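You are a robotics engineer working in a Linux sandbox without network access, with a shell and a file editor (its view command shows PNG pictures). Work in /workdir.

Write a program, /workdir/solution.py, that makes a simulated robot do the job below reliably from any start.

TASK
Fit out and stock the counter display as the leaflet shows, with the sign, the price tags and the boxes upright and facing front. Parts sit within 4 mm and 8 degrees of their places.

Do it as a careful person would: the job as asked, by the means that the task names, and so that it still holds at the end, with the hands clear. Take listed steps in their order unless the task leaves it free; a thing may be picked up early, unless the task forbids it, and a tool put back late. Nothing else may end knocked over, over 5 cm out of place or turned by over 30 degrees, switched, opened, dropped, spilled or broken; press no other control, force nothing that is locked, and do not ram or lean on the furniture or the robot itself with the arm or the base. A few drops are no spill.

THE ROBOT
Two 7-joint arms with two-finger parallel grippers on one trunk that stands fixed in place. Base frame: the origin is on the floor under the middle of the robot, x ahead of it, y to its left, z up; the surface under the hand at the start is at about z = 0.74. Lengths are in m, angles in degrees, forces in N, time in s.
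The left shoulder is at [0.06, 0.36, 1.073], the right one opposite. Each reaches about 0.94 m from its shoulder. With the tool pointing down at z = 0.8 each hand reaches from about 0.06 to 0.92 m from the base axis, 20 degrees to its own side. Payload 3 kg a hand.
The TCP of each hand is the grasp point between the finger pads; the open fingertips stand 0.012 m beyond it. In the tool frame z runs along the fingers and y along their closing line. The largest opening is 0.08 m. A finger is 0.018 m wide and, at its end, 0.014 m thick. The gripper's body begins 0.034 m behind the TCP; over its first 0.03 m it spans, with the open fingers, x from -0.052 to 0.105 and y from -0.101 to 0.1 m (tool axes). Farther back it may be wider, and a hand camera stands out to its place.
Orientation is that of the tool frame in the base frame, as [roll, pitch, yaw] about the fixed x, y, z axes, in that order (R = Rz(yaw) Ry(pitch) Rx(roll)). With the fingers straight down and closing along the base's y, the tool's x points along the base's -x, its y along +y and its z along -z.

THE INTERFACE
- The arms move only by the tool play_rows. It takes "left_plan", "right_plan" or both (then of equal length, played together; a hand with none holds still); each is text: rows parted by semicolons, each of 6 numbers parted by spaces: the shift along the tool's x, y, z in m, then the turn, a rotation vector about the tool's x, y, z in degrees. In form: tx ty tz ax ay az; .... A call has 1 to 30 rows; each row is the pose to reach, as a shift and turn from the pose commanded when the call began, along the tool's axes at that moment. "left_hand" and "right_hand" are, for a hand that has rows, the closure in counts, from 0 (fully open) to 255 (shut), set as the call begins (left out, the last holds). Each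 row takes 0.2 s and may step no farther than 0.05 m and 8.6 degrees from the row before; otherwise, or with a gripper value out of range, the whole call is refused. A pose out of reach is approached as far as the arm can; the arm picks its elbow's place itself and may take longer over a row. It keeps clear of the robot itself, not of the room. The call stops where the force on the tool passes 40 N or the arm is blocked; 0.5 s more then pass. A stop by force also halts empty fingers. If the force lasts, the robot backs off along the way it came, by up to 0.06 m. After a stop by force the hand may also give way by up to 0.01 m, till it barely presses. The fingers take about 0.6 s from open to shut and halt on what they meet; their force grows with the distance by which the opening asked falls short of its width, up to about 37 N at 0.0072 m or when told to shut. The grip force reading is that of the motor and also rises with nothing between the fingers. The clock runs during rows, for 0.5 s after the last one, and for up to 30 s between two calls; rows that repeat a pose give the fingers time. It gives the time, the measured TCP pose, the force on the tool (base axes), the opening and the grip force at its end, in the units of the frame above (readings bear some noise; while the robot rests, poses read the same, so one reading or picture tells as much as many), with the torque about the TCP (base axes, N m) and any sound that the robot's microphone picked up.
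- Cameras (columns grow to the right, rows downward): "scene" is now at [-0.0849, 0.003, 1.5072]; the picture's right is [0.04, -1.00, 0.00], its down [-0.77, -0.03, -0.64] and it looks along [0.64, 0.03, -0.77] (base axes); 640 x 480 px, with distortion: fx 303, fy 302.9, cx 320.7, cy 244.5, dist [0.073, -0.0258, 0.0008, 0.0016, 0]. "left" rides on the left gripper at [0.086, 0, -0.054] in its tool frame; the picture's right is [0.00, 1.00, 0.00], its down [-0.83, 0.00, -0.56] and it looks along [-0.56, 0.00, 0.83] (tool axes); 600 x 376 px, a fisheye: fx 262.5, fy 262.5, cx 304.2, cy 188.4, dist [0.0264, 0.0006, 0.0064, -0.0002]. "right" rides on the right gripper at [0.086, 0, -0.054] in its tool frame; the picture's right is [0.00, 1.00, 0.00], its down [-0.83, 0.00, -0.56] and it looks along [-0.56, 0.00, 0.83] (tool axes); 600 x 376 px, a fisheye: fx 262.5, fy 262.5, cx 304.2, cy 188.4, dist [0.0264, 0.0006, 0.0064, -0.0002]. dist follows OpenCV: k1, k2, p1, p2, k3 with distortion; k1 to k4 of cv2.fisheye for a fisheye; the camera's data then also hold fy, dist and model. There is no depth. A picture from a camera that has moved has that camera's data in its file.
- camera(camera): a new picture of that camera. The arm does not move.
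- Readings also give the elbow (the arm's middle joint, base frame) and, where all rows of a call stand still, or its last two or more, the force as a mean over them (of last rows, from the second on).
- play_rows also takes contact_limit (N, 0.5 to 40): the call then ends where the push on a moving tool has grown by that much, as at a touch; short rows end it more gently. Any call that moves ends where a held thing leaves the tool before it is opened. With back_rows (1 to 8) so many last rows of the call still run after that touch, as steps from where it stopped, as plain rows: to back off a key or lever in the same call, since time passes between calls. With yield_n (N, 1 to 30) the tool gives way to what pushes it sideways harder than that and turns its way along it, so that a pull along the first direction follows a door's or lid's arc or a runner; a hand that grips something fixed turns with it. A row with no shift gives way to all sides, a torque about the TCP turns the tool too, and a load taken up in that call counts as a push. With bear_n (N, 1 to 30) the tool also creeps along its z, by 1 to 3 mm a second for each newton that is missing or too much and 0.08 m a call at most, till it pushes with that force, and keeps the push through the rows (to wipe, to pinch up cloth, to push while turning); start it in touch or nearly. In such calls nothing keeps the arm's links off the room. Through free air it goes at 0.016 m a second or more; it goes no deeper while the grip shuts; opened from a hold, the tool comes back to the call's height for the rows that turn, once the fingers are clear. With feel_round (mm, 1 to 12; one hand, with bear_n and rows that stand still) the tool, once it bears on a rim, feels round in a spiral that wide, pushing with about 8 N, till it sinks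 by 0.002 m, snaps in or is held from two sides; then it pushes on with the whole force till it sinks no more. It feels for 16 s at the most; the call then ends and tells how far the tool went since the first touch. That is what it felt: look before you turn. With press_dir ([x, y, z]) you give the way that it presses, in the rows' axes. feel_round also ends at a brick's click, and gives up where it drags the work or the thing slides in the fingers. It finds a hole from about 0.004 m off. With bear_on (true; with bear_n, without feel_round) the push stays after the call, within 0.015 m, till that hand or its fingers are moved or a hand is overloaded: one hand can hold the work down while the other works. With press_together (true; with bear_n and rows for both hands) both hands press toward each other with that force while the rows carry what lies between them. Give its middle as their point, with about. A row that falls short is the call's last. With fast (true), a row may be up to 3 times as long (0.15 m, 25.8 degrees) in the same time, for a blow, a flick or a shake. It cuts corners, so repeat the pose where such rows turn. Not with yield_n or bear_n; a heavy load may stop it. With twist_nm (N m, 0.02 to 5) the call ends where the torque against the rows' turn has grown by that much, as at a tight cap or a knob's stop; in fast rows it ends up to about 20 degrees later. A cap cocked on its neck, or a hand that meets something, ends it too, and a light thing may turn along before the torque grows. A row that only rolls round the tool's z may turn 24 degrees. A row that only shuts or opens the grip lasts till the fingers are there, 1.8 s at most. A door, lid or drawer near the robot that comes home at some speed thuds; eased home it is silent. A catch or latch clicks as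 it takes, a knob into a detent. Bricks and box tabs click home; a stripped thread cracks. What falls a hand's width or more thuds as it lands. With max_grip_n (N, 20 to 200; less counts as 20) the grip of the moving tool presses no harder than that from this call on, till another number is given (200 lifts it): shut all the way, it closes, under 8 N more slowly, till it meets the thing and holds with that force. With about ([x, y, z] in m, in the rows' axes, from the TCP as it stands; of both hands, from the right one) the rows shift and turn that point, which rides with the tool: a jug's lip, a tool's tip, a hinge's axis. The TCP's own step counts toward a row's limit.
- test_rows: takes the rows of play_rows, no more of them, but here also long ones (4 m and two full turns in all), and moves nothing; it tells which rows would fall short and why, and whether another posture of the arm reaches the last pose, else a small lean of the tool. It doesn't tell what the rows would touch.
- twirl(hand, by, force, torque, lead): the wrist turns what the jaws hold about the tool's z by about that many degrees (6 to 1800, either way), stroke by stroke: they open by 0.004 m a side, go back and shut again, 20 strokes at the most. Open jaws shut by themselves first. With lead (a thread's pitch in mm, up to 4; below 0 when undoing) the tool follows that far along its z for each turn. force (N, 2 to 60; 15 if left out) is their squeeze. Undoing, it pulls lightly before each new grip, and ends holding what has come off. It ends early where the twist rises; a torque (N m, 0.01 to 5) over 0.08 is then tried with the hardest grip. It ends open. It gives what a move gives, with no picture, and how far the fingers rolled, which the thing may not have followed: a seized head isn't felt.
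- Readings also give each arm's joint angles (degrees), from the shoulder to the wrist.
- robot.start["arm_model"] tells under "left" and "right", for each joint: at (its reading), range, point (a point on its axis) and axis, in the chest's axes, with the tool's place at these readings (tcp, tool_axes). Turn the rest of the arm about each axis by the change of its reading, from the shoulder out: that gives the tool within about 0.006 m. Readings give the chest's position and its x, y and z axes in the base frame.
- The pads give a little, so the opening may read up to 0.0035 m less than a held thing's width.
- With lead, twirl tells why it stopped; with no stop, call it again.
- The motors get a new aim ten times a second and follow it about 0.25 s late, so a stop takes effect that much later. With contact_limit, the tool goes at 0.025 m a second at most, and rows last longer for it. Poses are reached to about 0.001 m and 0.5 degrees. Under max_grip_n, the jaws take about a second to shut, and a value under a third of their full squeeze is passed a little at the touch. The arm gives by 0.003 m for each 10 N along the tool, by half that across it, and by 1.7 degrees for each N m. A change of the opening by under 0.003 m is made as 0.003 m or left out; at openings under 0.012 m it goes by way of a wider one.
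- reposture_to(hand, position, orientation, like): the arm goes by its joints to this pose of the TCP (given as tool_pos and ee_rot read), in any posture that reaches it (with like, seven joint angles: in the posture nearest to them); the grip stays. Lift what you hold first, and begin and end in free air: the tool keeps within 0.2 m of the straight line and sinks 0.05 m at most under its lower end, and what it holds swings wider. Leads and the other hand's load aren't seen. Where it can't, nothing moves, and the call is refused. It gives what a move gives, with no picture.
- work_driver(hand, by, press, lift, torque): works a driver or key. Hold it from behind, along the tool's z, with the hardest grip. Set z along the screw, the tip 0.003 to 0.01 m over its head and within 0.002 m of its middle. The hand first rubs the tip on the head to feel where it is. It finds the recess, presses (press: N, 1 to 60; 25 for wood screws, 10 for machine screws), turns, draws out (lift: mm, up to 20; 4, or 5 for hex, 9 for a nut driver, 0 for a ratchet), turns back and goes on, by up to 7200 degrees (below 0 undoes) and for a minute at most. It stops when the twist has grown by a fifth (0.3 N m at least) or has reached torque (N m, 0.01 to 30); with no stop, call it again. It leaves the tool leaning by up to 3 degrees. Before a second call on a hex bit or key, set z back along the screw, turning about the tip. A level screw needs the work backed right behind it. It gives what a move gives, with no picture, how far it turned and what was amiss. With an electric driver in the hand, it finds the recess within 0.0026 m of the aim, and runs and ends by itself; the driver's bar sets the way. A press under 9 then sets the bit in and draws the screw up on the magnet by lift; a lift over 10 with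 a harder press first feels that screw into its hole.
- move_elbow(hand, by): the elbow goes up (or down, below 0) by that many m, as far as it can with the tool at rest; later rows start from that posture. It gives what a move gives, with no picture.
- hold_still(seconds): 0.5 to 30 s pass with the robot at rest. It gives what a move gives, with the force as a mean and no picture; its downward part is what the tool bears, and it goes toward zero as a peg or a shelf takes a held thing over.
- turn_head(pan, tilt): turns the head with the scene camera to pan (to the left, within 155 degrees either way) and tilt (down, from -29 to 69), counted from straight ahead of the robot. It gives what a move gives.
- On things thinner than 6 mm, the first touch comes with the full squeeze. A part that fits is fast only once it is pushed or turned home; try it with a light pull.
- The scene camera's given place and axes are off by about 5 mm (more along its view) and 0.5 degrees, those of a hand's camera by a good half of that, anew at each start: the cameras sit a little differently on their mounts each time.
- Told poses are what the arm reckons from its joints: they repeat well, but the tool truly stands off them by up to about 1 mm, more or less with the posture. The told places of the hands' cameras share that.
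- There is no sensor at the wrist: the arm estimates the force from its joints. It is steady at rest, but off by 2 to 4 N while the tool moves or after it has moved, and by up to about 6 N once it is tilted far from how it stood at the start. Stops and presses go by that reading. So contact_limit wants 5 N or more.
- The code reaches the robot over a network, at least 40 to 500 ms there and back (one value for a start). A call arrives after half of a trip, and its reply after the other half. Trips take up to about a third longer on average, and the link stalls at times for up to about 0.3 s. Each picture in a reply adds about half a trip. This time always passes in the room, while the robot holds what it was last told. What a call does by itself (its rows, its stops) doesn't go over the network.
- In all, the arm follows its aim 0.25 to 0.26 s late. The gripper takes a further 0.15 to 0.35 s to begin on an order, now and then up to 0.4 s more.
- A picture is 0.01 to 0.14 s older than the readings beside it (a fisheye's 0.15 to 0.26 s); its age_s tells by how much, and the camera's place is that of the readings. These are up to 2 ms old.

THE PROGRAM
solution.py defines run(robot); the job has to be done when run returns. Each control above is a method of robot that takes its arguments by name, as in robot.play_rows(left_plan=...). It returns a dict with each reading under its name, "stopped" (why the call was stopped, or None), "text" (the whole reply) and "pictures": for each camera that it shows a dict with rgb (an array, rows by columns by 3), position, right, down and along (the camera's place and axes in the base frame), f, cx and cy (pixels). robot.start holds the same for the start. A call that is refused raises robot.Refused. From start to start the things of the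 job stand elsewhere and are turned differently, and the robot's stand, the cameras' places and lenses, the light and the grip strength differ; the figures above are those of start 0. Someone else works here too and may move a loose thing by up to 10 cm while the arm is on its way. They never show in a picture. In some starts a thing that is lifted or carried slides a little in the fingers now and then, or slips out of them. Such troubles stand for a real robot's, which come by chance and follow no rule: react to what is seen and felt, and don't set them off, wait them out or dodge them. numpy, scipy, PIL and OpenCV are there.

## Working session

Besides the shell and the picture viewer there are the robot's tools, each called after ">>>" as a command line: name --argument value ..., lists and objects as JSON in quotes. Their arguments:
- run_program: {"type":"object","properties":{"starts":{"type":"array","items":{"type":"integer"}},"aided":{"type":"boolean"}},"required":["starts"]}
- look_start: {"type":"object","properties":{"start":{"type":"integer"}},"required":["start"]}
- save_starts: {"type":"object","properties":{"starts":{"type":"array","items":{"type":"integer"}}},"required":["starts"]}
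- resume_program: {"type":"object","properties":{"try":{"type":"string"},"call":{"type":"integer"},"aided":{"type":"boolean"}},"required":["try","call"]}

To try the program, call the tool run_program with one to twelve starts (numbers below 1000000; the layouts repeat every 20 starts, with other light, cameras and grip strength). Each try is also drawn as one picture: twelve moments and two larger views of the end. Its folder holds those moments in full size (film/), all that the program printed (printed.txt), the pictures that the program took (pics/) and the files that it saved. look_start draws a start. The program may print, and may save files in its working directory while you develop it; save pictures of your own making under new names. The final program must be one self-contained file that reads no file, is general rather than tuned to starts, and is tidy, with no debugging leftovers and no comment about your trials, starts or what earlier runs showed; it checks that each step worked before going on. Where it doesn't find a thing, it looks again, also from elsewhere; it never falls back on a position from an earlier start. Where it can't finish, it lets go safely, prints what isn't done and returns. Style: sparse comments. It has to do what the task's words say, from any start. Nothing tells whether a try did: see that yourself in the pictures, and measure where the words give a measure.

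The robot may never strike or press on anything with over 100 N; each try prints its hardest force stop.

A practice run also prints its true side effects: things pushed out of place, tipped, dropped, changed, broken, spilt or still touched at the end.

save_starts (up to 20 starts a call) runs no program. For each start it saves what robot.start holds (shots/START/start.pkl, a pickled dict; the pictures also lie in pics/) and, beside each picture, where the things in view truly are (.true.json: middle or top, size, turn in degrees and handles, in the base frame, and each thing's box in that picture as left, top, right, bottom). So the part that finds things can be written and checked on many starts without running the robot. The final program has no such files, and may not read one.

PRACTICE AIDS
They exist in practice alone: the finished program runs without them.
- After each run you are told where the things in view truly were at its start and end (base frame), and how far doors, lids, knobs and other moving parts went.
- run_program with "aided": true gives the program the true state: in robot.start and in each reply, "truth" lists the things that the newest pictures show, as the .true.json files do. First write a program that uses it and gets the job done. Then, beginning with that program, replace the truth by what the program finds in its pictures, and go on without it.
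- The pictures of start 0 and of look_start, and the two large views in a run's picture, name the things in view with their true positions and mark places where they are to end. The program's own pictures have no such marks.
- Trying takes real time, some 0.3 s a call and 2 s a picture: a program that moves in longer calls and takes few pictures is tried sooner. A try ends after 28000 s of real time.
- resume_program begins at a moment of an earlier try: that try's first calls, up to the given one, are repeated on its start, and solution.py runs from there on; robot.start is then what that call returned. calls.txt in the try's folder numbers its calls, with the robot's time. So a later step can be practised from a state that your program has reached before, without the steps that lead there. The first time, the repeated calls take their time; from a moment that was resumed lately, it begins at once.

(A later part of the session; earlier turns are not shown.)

```bash
cd /workdir; wc -l src/*; cat build.sh; cat src/p1_model.py
```

```text
   239 src/p1_model.py
   551 src/p2_vision.py
   320 src/p3_plan.py
   153 src/p4_body.py
   275 src/p5_room.py
   455 src/p6_job.py
  1993 total
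#!/bin/sh
# build.sh dev|final
cd /workdir
if [ "$1" = final ]; then cat src/p*.py | grep -v '#DEV' > solution.py; else cat src/p*.py dev/hooks.py > solution.py; fi
python3 -m py_compile solution.py && rm -rf __pycache__; wc -l solution.py
"""Fits out and stocks the counter display as its leaflet shows."""
from collections import namedtuple
from contextlib import suppress
from itertools import chain, cycle, product

import cv2
import numpy as np
from numpy.linalg import inv, norm
from scipy.ndimage import gaussian_filter1d, map_coordinates
from scipy.spatial.transform import Rotation

MM = 0.001
DEG = np.pi / 180
TABLE = 0.74
OPEN, SPAN = 0.08, 0.06
HANDS = ('left', 'right')
RANDOM = np.random.default_rng(0)


# ---------------------------------------------------------------- geometry

def frame(p=(0, 0, 0), R=np.eye(3)):
    T = np.eye(4)
    T[:3, :3], T[:3, 3] = R, p
    return T


def frames(p, R):
    T = np.tile(np.eye(4), (len(R), 1, 1))
    T[:, :3, :3], T[:, :3, 3] = R, p
    return T


def turns(axes, degrees):
    return Rotation.from_euler(axes, np.reshape(degrees, (-1, len(axes))), degrees=True).as_matrix()


def jolts(count, sigma):
    d = RANDOM.normal(size=(count, 6)) * sigma
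    return frames(d[:, :3], Rotation.from_rotvec(d[:, 3:]).as_matrix())


def shift(x=0, y=0, z=0):
    return frame((x, y, z))


def turn(axis, degrees):
    i = 'xyz'.index(axis)
    j, k = (i + 1) % 3, (i + 2) % 3
    T = np.eye(4)
    T[j, j] = T[k, k] = np.cos(degrees * DEG)
    T[k, j] = np.sin(degrees * DEG)
    T[j, k] = -T[k, j]
    return T


def nudge(d):
    return frame(d[:3], Rotation.from_rotvec(d[3:6]).as_matrix())


def offset(A, B):
    """Shift and rotation vector that lead from pose A to pose B, in A's axes."""
    T = inv(A) @ B
    return np.r_[T[:3, 3], Rotation.from_matrix(T[:3, :3]).as_rotvec()]


def differ(A, B, mm, degrees):
    d = offset(A, B)
    return norm(d[:3]) > mm * MM or norm(d[3:]) > degrees * DEG


def blend(A, B, t):
    return A @ nudge(offset(A, B) * t)


def apply(T, P):
    return np.asarray(P) @ T[:3, :3].T + T[:3, 3]


def unit(v):
    return v / (norm(v, axis=-1, keepdims=True) + 1e-12)


def heading(T):
    return np.arctan2(T[1, 0], T[0, 0]) / DEG


def level(T):
    return shift(*T[:3, 3]) @ turn('z', heading(T))


DOWN = turn('y', 180)

# A box, or if round a cylinder along its x axis.
Solid = namedtuple('Solid', 'pose half round', defaults=[False])


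def block(x0, x1, y0, y1, z0, z1):
    lo, hi = np.array([x0, y0, z0]) * MM, np.array([x1, y1, z1]) * MM
    return Solid(frame((lo + hi) / 2), abs(hi - lo) / 2)


def placed(T, solids):
    return [s._replace(pose=T @ s.pose) for s in solids]


# ---------------------------------------------------------------- the kit
# A thing's x runs along it, its z up, and its printed front faces -y.

Kind = namedtuple('Kind', 'name form colour half')


def kind(name, form, colour, *size):
    return Kind(name, form, colour, tuple(s * MM / 2 for s in size))


DIVIDER = kind('divider', 'plate', 'blue', 110, 4, 68)
SIGN = kind('sign', 'plate', 'orange', 200, 3, 150)
TAGS = {c: kind(c + ' tag', 'plate', c, 72, 3, 58) for c in ('yellow', 'green', 'white', 'red')}
BOX = kind('box', 'box', 'yellow', 200, 45, 45)
GREEN, RED, SILVER = (kind(c + ' roll', 'roll', c, 198.5, 46, 46) for c in ('green', 'red', 'silver'))
BEVEL = 3.5 * MM


class Thing:
    def __init__(self, kind, pose):
        self.kind, self.pose = kind, pose
        self.overturned = 0  # the turn about x from this pose to a box's true one, if its top is not up
        self.fallen = False  # whether it is a plate that is not in a slot

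    @property
    def solid(self):
        return Solid(self.pose, np.array(self.kind.half), self.kind.form == 'roll')

    @property
    def on_end(self):
        return self.kind == BOX and abs(self.pose[2, 0]) > 0.99


def tilt(pose):
    """By how many degrees a pose is rolled about its x."""
    return np.arctan2(pose[2, 1], pose[2, 2]) / DEG


def flips(kind):
    """The turns about the vertical that leave a thing as good as it was."""
    return (0, 180) if kind.form == 'roll' or kind == DIVIDER else (0,)


def tipped(kind, end, degrees):
    """The move that tips a thing up about the foot of its end 1 or -1."""
    foot = shift(end * kind.half[0], 0, -kind.half[2])
    return foot @ turn('y', end * degrees) @ inv(foot)


# The display's x runs to the right, its y to the back and its z up from the table; in mm.
LOWER, UPPER = (-73.1, 24.8), (74.8, 85.4)
LOWER_TAGS, UPPER_TAGS, SIGN_SLOT = (-145.7, 9.8), (2.2, 70), (147.3, 85)
BAY = 112.5

HOLDERS = [block(-6.2, 6.2, y - 60, y + 60, z, z + 15) for y, z in (LOWER, UPPER)]
HOLDERS += [block(x - 41, x + 41, y - 5.7, y + 5.7, z, z + 15)
            for x in (-BAY, BAY) for y, z in (LOWER_TAGS, UPPER_TAGS)]
HOLDERS += [block(-105, 105, SIGN_SLOT[0] - 5.6, SIGN_SLOT[0] + 5.6, 85, 114.6)]
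BASE = [block(-222, 222, -153.5, 153.5, 0, 9.6)]
TIERS = [block(-222, 222, -140, -4, 10, LOWER[1]), block(-222, 222, -4, 153, 10, 70),
         block(-222, 222, 8.1, 153, 70, UPPER[1])]
WALLS = [block(s * 218.5, s * 222, y - 64, y + 64, z, z + 30) for s in (-1, 1) for y, z in (LOWER, UPPER)]
DISPLAY = HOLDERS + BASE + TIERS + WALLS
RAILS = [block(x - 89, x + 89, y + d - 5, y + d + 5, z, z + 9)
         for x, (y, z) in ((-BAY, LOWER), (BAY, LOWER), (BAY, UPPER)) for d in (-51, -12, 12, 51)]

LEAFLET = Solid(turn('x', -27.5) @ shift(z=0.15), np.array([0.21, 0.005, 0.15]))

Place = namedtuple('Place', 'name kind pose')


def seat_pose(kind, x, y, foot):
    return shift(x * MM, y * MM, (foot - 0.8) * MM + kind.half[2])


def leaflet_steps():
    """The places of all parts on the display, in the leaflet's order."""
    steps = []

    def add(name, kind, x, y, foot, yaw=0):
        steps.append(Place(name, kind, seat_pose(kind, x, y, foot) @ turn('z', yaw)))

    def pair(name, kind, x, tier, spread):
        add(name + ', back', kind, x, tier[0] + spread, tier[1])
        add(name + ', front', kind, x, tier[0] - spread, tier[1])

    def top_roll(kind, x, tier):
        add(kind.name + ', top', kind, x, tier[0], tier[1] + 34)

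    add('upper divider', DIVIDER, 0, *UPPER, yaw=90)
    add('lower divider', DIVIDER, 0, *LOWER, yaw=90)
    add('sign', SIGN, 0, *SIGN_SLOT)
    for colour, x, row in (('yellow', -BAY, UPPER_TAGS), ('green', BAY, UPPER_TAGS),
                           ('white', -BAY, LOWER_TAGS), ('red', BAY, LOWER_TAGS)):
        add(colour + ' tag', TAGS[colour], x, *row)
    pair('box', BOX, -BAY, UPPER, 30.75)
    pair('top box', BOX, -BAY, (UPPER[0], UPPER[1] + 45), 30.75)
    pair(GREEN.name, GREEN, BAY, UPPER, 31)
    top_roll(GREEN, BAY, UPPER)
    pair(RED.name, RED, BAY, LOWER, 31)
    pair(SILVER.name, SILVER, -BAY, LOWER, 31)
    top_roll(RED, BAY, LOWER)
    top_roll(SILVER, -BAY, LOWER)
    return steps


# ---------------------------------------------------------------- the hand

CAMERA = frame((0.086, 0, -0.054), np.array([[0, 1, 0], [-0.8264, 0, -0.563], [-0.563, 0, 0.8264]]).T)
PALM = [block(-20, 20, -101, 101, -66, -34), block(-31, 31, -103, 103, -110, -66)]
WRIST = [block(20, 113, -16, 16, -110, -45), block(-53, -20, -16, 16, -85, -45),
         block(-26, 26, -103, 103, -155, -110), block(-26, 26, -46, 46, -260, -110),
         block(-38, 38, -37, 37, -260, -110), block(-46, 46, -26, 26, -260, -110)]


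def other(hand):
    return HANDS[1 - HANDS.index(hand)]


def fingers(opening):
    y = opening / MM / 2
    return [block(-w, w, s * y, s * (y + thick), z0, z1) for s in (-1, 1)
            for w, thick, z0, z1 in ((9, 14.5, -7, 12), (9, 17.5, -12, -7), (10, 21, -18, -12), (11, 26, -34, -18))]


def pads(opening):
    y = opening / MM / 2
    return [block(-8.4, 8.6, s * (y - 0.2), s * (y + 8.9), -4.8, 11) for s in (-1, 1)]


def hand_solids(opening):
    return fingers(opening) + PALM + WRIST
```

```bash
cd /workdir; cat src/p6_job.py
```

```text
# ---------------------------------------------------------------- the job

# Where a hand holds a thing up, and where the other hand then looks at it from the side.
SHOW = {hand: shift(0.42, s * 0.13, 1.16) @ DOWN for hand, s in zip(HANDS, (1, -1))}
PEER = {hand: shift(0.42, s * 0.06, 1.17) @ turn('z', -s * 90) @ turn('y', -40) @ DOWN for hand, s in zip(HANDS, (1, -1))}
# By how many mm a thing that sits well in its slot or cradle may seem to be off.
PLAY = {'plate': np.array([1.5, 1.5, 0]), 'roll': np.array([0, 1.5, 0.5]), 'box': np.zeros(3)}
DITHERS = [shift(y=y * MM) for y in (0, 1.5, -1.5, 3, -3)]


class DisplayMoved(Setback):
    pass


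class Stuck(Exception):
    """The job can't go on."""


def withdrawn(tool, distance):
    """The tool moved up along its finger pads."""
    return shift(*distance * unit(np.array([0, 0, 1]) - tool[2, 1] * tool[:3, 1])) @ tool


class Carry:
    """One thing, from the fingers' closing on it till they let go."""

    def __init__(self, room, grasp):
        self.room, self.body, self.grasp = room, room.body, grasp
        self.hand, self.thing, self.kind = grasp.hand, grasp.thing, grasp.thing.kind
        self.clear, self.dithers = lift_height(self.kind) + 8 * MM, cycle(DITHERS)
        self.display = room.display
        self.body.grip(self.hand, 0)
        self.body.arms[self.hand].squeeze = max(self.body.reading[self.hand + '_grasp_force'], 15)
        self.grip = inv(self.thing.pose) @ self.body.tool(self.hand)
        self.across = abs(grasp.pick[:3, 1]).argmax()
        self.grip[self.across, 3] = grasp.pick[self.across, 3]
        self.first_grip, self.first_view = self.grip, self.body.look(self.hand)
        dev('gripped', room, self.first_view, self.thing, self.grip)  #DEV

    @property
    def held(self):
        return self.body.opening(self.hand) > 0.8 * self.kind.half[1]

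    @property
    def pose(self):
        return self.body.tool(self.hand) @ inv(self.grip)

    def check(self):
        if not self.held:
            raise Setback('the fingers are empty')

    def headroom(self, tool):
        """How high over this pose the thing is clear even if it has slid down, as far as the arm reaches."""
        heights = self.clear + np.array([45, 30, 15]) * MM
        return next((h for h in heights if self.body.reaches(self.hand, raised(tool, h))), self.clear)

    def rise(self):
        tool = self.body.tool(self.hand)
        self.body.line(self.hand, raised(tool, self.headroom(tool)))
        self.check()

    def bring(self, tool):
        """Carries the thing through free air, leaving room for it to slide."""
        load = Solid(inv(self.grip) @ shift(z=-12 * MM), np.array(self.kind.half) + [0, 0, 12 * MM])
        if self.kind.form == 'roll':
            load = load._replace(pose=inv(self.body.tool(self.hand)) @ raised(level(self.pose), -12 * MM))
        self.body.travel(self.hand, tool, self.room.obstacles(self.thing), load)
        self.check()

    def watch(self):
        """Takes a picture and notes how the thing now sits in the fingers."""
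        view = self.body.look(self.hand)
        self.check()
        if self.across == 0:
            fit = fit_thing([view], Thing(self.kind, self.pose), [], spread(0.5, 2, 2, 3, 0.5, 0.5), (9, 6, 4, 3, 2))
            dev('shown', self.room, view, Thing(self.kind, self.pose), fit)  #DEV
            if fit.support > 0.7:
                self.grip = inv(fit.pose) @ view.tool
        elif self.kind.form == 'plate':
            self.grip = fit_held_plate(view, self.kind, self.grip, spread(4, 1, 0.7, 0.3, 0.7, 0.3))
        else:
            move, match = slide(self.first_view, view, self.kind, self.first_grip)
            dev('slide', self.room, move, match)  #DEV
            if match > 0.6 and differ(np.eye(4), move, 1.5, 1.5):
                self.grip = self.first_grip @ inv(move)
        dev('watch', self.room, view, self.thing, self.grip)  #DEV
        return view

    def show(self):
        """Holds the thing up for the other hand's camera, to see how it sits in the fingers."""
        body, looker = self.body, other(self.hand)
        self.bring(SHOW[self.hand])
        hand = placed(body.tool(self.hand), hand_solids(body.opening(self.hand)))
        body.travel(looker, PEER[looker], self.room.obstacles(self.thing) + hand)
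        starts = [shift(x * MM, 0, z * MM) @ turn('y', pitch)
                  for x, z, pitch in product((0, -9, 9), (0, -9, -18, -27), (0, -9, 9))]
        view = body.look(looker)
        fit = refit([view], Thing(self.kind, self.pose), hand, spread(6, 0.3, 6, 0, 6, 0), starts[1:])
        dev('shown', self.room, view, Thing(self.kind, self.pose), fit)  #DEV
        if fit.support > 0.5:
            self.grip = inv(fit.pose) @ body.tool(self.hand)
            self.first_grip, self.first_view = self.grip, body.look(self.hand)
        self.room.park(looker)

    def sight(self, target):
        """The target as a new picture shows it, if it lies on the display."""
        room = self.room
        if not room.on_display(target):
            return target
        view = self.watch()
        ends = apply(target, np.outer((-1, 1), [self.kind.half[0], 0, 0]) - [0, 0, self.kind.half[2]])
        blockers = [t.solid for t in room.things if t is not self.thing]
        blockers.append(Solid(self.pose, np.array(self.kind.half) + 2 * MM))
        fit = fit_display(view, room.display, blockers, ends[(ends @ view.tool[:3, 0]).argmax()])
        dev('sight', room, fit)  #DEV
        if fit.support < 0.3:
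            if room.steady:
                return target
            raise DisplayMoved('the display is not where it was')
        room.display = room.display @ nudge(offset(room.display, fit.pose) * [0.1, 0.1, 0, 0, 0, 0.1])
        return blend(target, fit.pose @ inv(self.display) @ target, 1 if self.kind.form == 'plate' else 0.6)

    def hover(self, target, height):
        self.body.settle(self.hand, raised(target @ self.grip, height))

    def lower(self, target, height, limit=7):
        """Creeps down till the thing is so high over target; tells how far short a touch stopped it."""
        stride = 2.5 * MM if self.kind.form == 'plate' else 4 * MM
        short = self.body.feel(self.hand, raised(target @ self.grip, height), limit, stride)
        dev('down', self.room, self.hand, self.thing, short)  #DEV
        self.check()
        return short

    def hook(self, aim, rim):
        """Dips one corner of a plate into the slot, slides it to the slot's end and levels it; tells whether it dipped."""
        dip = tipped(self.kind, 1, 3.5 * MM / self.kind.half[0] / DEG)
        self.lower(aim @ shift(-3.5 * MM) @ dip, rim + 4 * MM, 10)
        if self.lower(aim @ shift(-3.5 * MM) @ dip, rim - 5 * MM, 10) > 3 * MM:
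            return False
        self.lower(aim @ shift(2 * MM) @ dip, rim - 5 * MM, 10)
        self.lower(aim @ shift(2 * MM), rim - 6 * MM, 10)
        return True

    def insert(self, aim, target):
        """Lowers a plate into its slot, corner first if need be; tells how far short it ended."""
        rim = self.clear - 20 * MM
        if self.lower(aim, rim + 6 * MM) > 3 * MM:
            return self.clear
        for straight in [False] if self.kind == SIGN else [True, False, False, False]:
            aim, short = self.sight(target) @ (np.eye(4) if straight else next(self.dithers)), rim
            self.hover(aim, rim + 6 * MM)
            if straight or self.hook(aim, rim):
                short = self.lower(aim, -2 * MM, 10)
                if short > 4.5 * MM:
                    short = self.lower(aim, -2 * MM, 18)
            if not rim - 3 * MM < short < rim + 4.5 * MM:
                break
            self.body.line(self.hand, raised(self.body.tool(self.hand), 8 * MM))
        return short

    def deliver(self, target):
        """Takes the thing from where it is to target; if it won't go down there, looks at the grip and tries again."""
        if not self.held or abs(self.body.opening(self.hand) - 2 * self.kind.half[self.across]) > 8 * MM:
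            raise Setback('the fingers missed it')
        for attempt in range(3):
            self.rise()
            if attempt and self.across:
                self.show()
            elif self.kind.form != 'plate' or self.across == 0:
                self.watch()
            height = self.headroom(target @ self.grip)
            self.bring(raised(target @ self.grip, height))
            aim = self.sight(target)
            self.hover(aim, height)
            short = self.insert(aim, target) if self.kind.form == 'plate' else self.lower(aim, -0.5 * MM)
            if short < (12 if attempt else 6) * MM:
                return
        raise Setback('it does not go into its place')

    def let_go(self, opening):
        self.body.grip(self.hand, opening)
        dev('open', self.room, self.hand, self.thing)  #DEV
        self.body.line(self.hand, withdrawn(self.body.tool(self.hand), 35 * MM), stride=0.008)

    def put_back(self):
        """Returns the thing to where it came from, or else sets it down where it is."""
        try:
            if differ(self.pose, self.thing.pose, 2, 10):
                self.deliver(self.thing.pose)
        except Setback:
            self.body.feel(self.hand, raised(self.body.tool(self.hand), footing(self.kind) - self.pose[2, 3]), 12)
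        finally:
            self.let_go(self.grasp.wide)


class Job:
    def __init__(self, robot):
        self.steps, self.done, self.errors, self.emptied = leaflet_steps(), {}, {}, []
        self.failed, self.way, self.outlooks = [], None, {}
        self.body = Body(robot)
        self.room = Room(self.body, [place.kind for place in self.steps])

    def spare(self, kind):
        return [t for t in self.room.things if t.kind == kind and t not in self.done.values()]

    def stock(self, kind):
        """The things to choose from; a stray one on the display comes first, then one that lies askew."""
        things = self.spare(kind)
        strays = [t for t in things if self.room.on_display(t.pose)]
        strays += [t for t in things if t.overturned or t.pose[2, 2] < np.cos(10 * DEG)]
        return strays[:1] or things

    def stopovers(self, thing):
        """Free spots for changing hands or grips: a front cradle, an emptied slot, or a tray to stand a box on end."""
        kind, poses = thing.kind, []
        if thing.overturned:
            for spot, yaw, end in product([t for t in self.emptied if t.kind == BOX], range(0, 360, 90), (90, -90)):
                poses.append(raised(spot.pose, BOX.half[0] - BOX.half[2]) @ turn('z', yaw) @ turn('y', end))
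        elif self.room.on_display(thing.pose):
            return []
        elif kind.form == 'plate':
            poses = [t.pose for t in self.emptied if t.kind.half == kind.half]
        else:
            poses = [self.room.display @ seat_pose(kind, x, LOWER[0] - 31, LOWER[1]) for x in (-BAY, BAY)]
        return [pose for pose in poses if not any(overlap(Thing(kind, pose), t) for t in self.room.things if t is not thing)]

    def plan(self, place):
        """A grasp and the move's goal: the place, or a stopover from which the place is easier to serve."""
        room, arms, kind = self.room, self.body.arms, place.kind
        if not self.spare(kind) and not room.search(kind):
            raise Stuck(f'the {kind.name} was not found')
        things, goal = self.stock(kind), room.display @ place.pose
        grasp = None if things[0].overturned else choose_grasp(arms, things, goal, room.obstacles, self.failed)
        cost, via = grasp.cost if grasp else RULED_OUT, goal
        for pose in self.stopovers(things[0]):
            first = cost > 13 and choose_grasp(arms, things, pose, room.obstacles, self.failed)
            there = Thing(kind, pose @ turn('x', things[0].overturned))
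            second = first and choose_grasp(arms, [there], goal, lambda _: room.obstacles(first.thing))
            if second and max(first.cost, second.cost) + 3 < cost:
                grasp, cost, via = first, max(first.cost, second.cost) + 3, pose
        if not grasp or (kind.form == 'roll' and cost > 13 and not differ(goal, things[0].pose, 8, 180)):
            raise Setback('no hand can take it there')
        return grasp, via

    def approach(self, place):
        """Brings the open fingers just over a thing for this place, once it is seen to be there."""
        room, body, grasp, doubted = self.room, self.body, None, False
        for _ in range(6):
            if not grasp:
                grasp, goal = self.plan(place)
                dev('grasp', room, place, grasp, goal)  #DEV
            hand, thing, self.way = grasp.hand, grasp.thing, (grasp.hand, grasp.side)
            planned, overturned = thing.pose, thing.overturned
            there = thing.on_end or room.confirm(thing, [hand], twist(planned @ grasp.pick))
            if not there or differ(planned, thing.pose, 6, 4) or thing.overturned != overturned:
                grasp, doubted = None, False
                continue
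            above = withdrawn(thing.pose @ grasp.pick, thing.kind.half[2] - grasp.pick[2, 3] + 30 * MM)
            body.grip(hand, grasp.wide)
            room.go(hand, above)
            body.settle(hand, above)
            fit = fit_thing([body.look(hand)], thing, room.blockers(thing), spread(1.5, 2, 0.3, 0, 0, 1), (10, 7, 4, 3, 2))
            dev('near', room, None, thing, fit)  #DEV
            if thing.kind.form == 'roll' and fit.ends > 0.85:
                miss = offset(thing.pose, fit.pose)[0]
                thing.pose = thing.pose @ shift(miss - np.clip(miss, -1 * MM, 1 * MM))
            if doubted or (fit.support > 0.42 and fit.ends > 0.3 and not differ(thing.pose, fit.pose, 4, 3)):
                return grasp, goal
            doubted = True
        raise Setback('it is not where it was seen')

    def move(self, place):
        """Carries a thing to this place, or to a stopover on the way."""
        room, body = self.room, self.body
        grasp, goal = self.approach(place)
        hand, thing = grasp.hand, grasp.thing
        above, tool = body.tool(hand), thing.pose @ grasp.pick
        if body.feel(hand, tool, 7, 4 * MM) > 3 * MM:
            body.line(hand, above)
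            raise Setback('the fingers met something')
        body.settle(hand, tool)
        if not room.on_display(thing.pose) and not differ(thing.pose, level(thing.pose), 1, 2):
            self.emptied.append(Thing(thing.kind, thing.pose))
        self.outlooks[place.name] = [hand], twist(goal @ grasp.grip)
        carry, target = Carry(room, grasp), grasp.release @ grasp.grip @ inv(grasp.pick)
        try:
            carry.deliver(target)
        except Exception:
            dev('note', room, 'CARRY', traceback.format_exc().strip().split('\n')[-1])  #DEV
            body.call('hold_still', seconds=1)
            if carry.held:
                carry.put_back()
            else:
                lost = carry.pose
                carry.let_go(grasp.slack)
                if norm((lost - goal)[:2, 3]) < 0.04:
                    thing.pose = goal
                else:
                    room.recover(thing, lost)
            raise
        thing.pose, thing.overturned = goal @ turn('x', thing.overturned), 0
        carry.let_go(grasp.slack)

    def drag(self, thing, move, aside=0):
        """Presses on a thing with the fingertips and makes this move with them; tells whether that could be done."""
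        room, body = self.room, self.body
        spots = [(0.03 * abs(x), level(thing.pose) @ shift(x * MM, aside, thing.kind.half[2])) for x in range(-45, 46, 9)]
        press = choose_touch(body.arms, spots, SPAN, room.obstacles(thing))
        if not press:
            return False
        hand, tool = press
        body.grip(hand, SPAN)
        room.go(hand, raised(tool, 25 * MM))
        body.settle(hand, raised(tool, 25 * MM))
        down = body.feel(hand, raised(tool, -4 * MM), 6) < 14 * MM
        if down:
            goal = move @ body.tool(hand)
            body.play(hand, [body.tool(hand)], bear_n=8)
            for _ in range(2):
                goal[2, 3] = body.tool(hand)[2, 3]
                body.play(hand, paced([body.tool(hand), goal], 2 * MM, 1.5 * DEG), bear_n=8)
        body.line(hand, raised(body.tool(hand), 30 * MM))
        return down

    def make_room(self, kind):
        """Rolls or drags a loose thing away from a neighbour that leaves the fingers no room; tells whether it did."""
        room, core = self.room, [Solid(np.eye(4), np.array(kind.half) * [0.8, 1, 1])]
        loose = [t for t in self.spare(kind) if kind.form != 'plate' and not room.on_display(t.pose) and not t.on_end]
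        row, options = [t.pose[:3, 3] for t in loose + self.emptied if t.kind == kind], []
        for thing, step in product(loose, (-12 * MM, 12 * MM)):
            poses = np.array([thing.pose, level(thing.pose) @ shift(y=step)])
            gap, new_gap = clearance(poses, core, [t.solid for t in room.things if t is not thing])
            if gap < 20 * MM and new_gap > gap + 6 * MM:
                options.append((norm(poses[1, :3, 3] - np.mean(row, 0)), thing, step, poses[1]))
        if not options:
            return False
        _, thing, step, goal = min(options, key=lambda option: option[0])
        rolls = kind.form == 'roll'  # then it goes half as far as the fingertips
        dev('note', room, 'MAKEROOM', step / MM, vs_truth(kind, thing.pose))  #DEV
        if not self.drag(thing, shift(*goal[:3, 1] * step * (1 + rolls)), -step / 2 * rolls):
            return False
        thing.pose = goal
        return room.confirm(thing, HANDS, 0)

    def straighten(self, box, place):
        """Drags a box to its place; tells whether that could be done."""
        foot = shift(z=-BOX.half[2])
        here, there = level(box.pose @ foot), level(self.room.display @ place.pose @ foot)
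        way = offset(here, there) * [1, 1, 0, 1, 1, 1]
        if 'top' in place.name:  # lengthwise it would take the box under it along
            way[0] = 0
        dev('note', self.room, 'STRAIGHTEN', fmt(way / UN))  #DEV
        if not differ(np.eye(4), nudge(way), 1.6, 2) or not self.drag(box, here @ nudge(way) @ inv(here)):
            return False
        box.pose = here @ nudge(0.8 * way) @ inv(foot)
        box.pose[2, 3] = there[2, 3] + BOX.half[2]
        return True

    def push_in(self, roll, place):
        """Pushes a roll that lies too far out along its cradle; tells whether that could be tried."""
        room, body = self.room, self.body
        outward = room.display @ place.pose @ turn('z', 180 * (place.pose[0, 3] < 0))
        excess = apply(inv(outward), roll.pose[:3, 3])[0]
        spot = outward @ shift(roll.kind.half[0] + 14 * MM, 0, 11.5 * MM)
        push = 'top' not in place.name and excess > 2 * MM and choose_touch(body.arms, [(0, spot)], 0, room.obstacles(roll))
        if not push:
            return False
        hand, tool = push
        start = shift(*outward[:3, 0] * (excess + 5 * MM)) @ tool
        dev('note', room, 'PUSH', hand, excess / MM)  #DEV
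        body.grip(hand, 0)
        room.go(hand, raised(start, 25 * MM))
        body.settle(hand, raised(start, 25 * MM))
        if body.feel(hand, start, 7) < 2 * MM:
            body.feel(hand, tool, 10, 1.5 * MM)
            body.line(hand, start)
            roll.pose = shift(*outward[:3, 0] * -excess) @ roll.pose
        body.line(hand, raised(start, 30 * MM))
        return True

    def inspect(self, place):
        """Takes a close look at this place; tells what thing is in it and by about how many mm it is off."""
        seat, kind = self.room.display @ place.pose, place.kind
        for thing in self.spare(kind):
            if overlap(thing, Thing(kind, seat)):
                if not self.room.confirm(thing, *self.outlooks.get(place.name, (HANDS, 0))):
                    raise Setback('it is not where it was put')
                ways = [thing.pose @ turn('z', flip) for flip in flips(kind)]
                thing.pose = max(ways, key=lambda T: T[:3, 0] @ seat[:3, 0])
                error = offset(seat, thing.pose)
                dev('note', self.room, 'off', fmt(error / UN), vs_truth(kind, seat))  #DEV
                play = PLAY[kind.form] * MM
                error[:3] -= error[:3].clip(-play, play)
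                return thing, max(norm(error[:3]) / MM, 0.6 * norm(error[3:]) / DEG, abs(thing.overturned))
        return None, np.inf

    def sort_out(self, kind, setback):
        """Finds out how things stand after a setback, and parts things that lie too close together."""
        if isinstance(setback, DisplayMoved):
            self.room.find_display()
        self.room.review(self.stock(kind))
        with suppress(Setback):
            for _ in range(3):
                if not self.make_room(kind):
                    break

    def fulfil(self, place):
        """Sees to it that the place is well filled, asking a little less of later attempts."""
        self.done.pop(place.name, None)
        self.failed, touches = [], [3.0, 2.7, 2.4] * (place.kind.form != 'plate')
        touch_up = self.straighten if place.kind == BOX else self.push_in
        for tolerance in (3.2, 3.2, 3.2, 3.2, 4, 4, 4, 4, 4, 8):
            try:
                thing, error = self.inspect(place)
                if touches and touches[-1] < error < 18 and touch_up(thing, place):
                    touches.pop()
                elif error > tolerance:
                    self.move(place)
                else:
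                    self.done[place.name], self.errors[place.name] = thing, error
                    return
            except Setback as setback:
                print(f'{place.name}: {setback}')
                dev('note', self.room, 'SETBACK', str(setback))  #DEV
                self.failed.append(self.way)
                self.sort_out(place.kind, setback)
        raise Stuck(f'gave up on the {place.name}')

    def work(self):
        """Follows the leaflet. What may have been nudged is checked again before it is covered, or at the end."""
        self.room.survey()
        places = {place.name: place for place in self.steps}
        for place in self.steps:
            self.fulfil(place)
            if place.name == 'box, front':
                self.fulfil(places['box, back'])
        for place in self.steps[:-1]:
            if 'top' in place.name:
                self.fulfil(place)


def run(robot):
    job = Job(robot)
    try:
        job.work()
    except Exception as reason:
        log('STOPPING', traceback.format_exc())  #DEV
        print('Stopping:', reason)
    for hand in HANDS:
        with suppress(Setback):
            job.room.park(hand)
    left = [place.name for place in job.steps if place.name not in job.done or job.errors[place.name] > 4]
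    print('Not done: ' + '; '.join(left) if left else 'The display is fitted out and stocked.')
```

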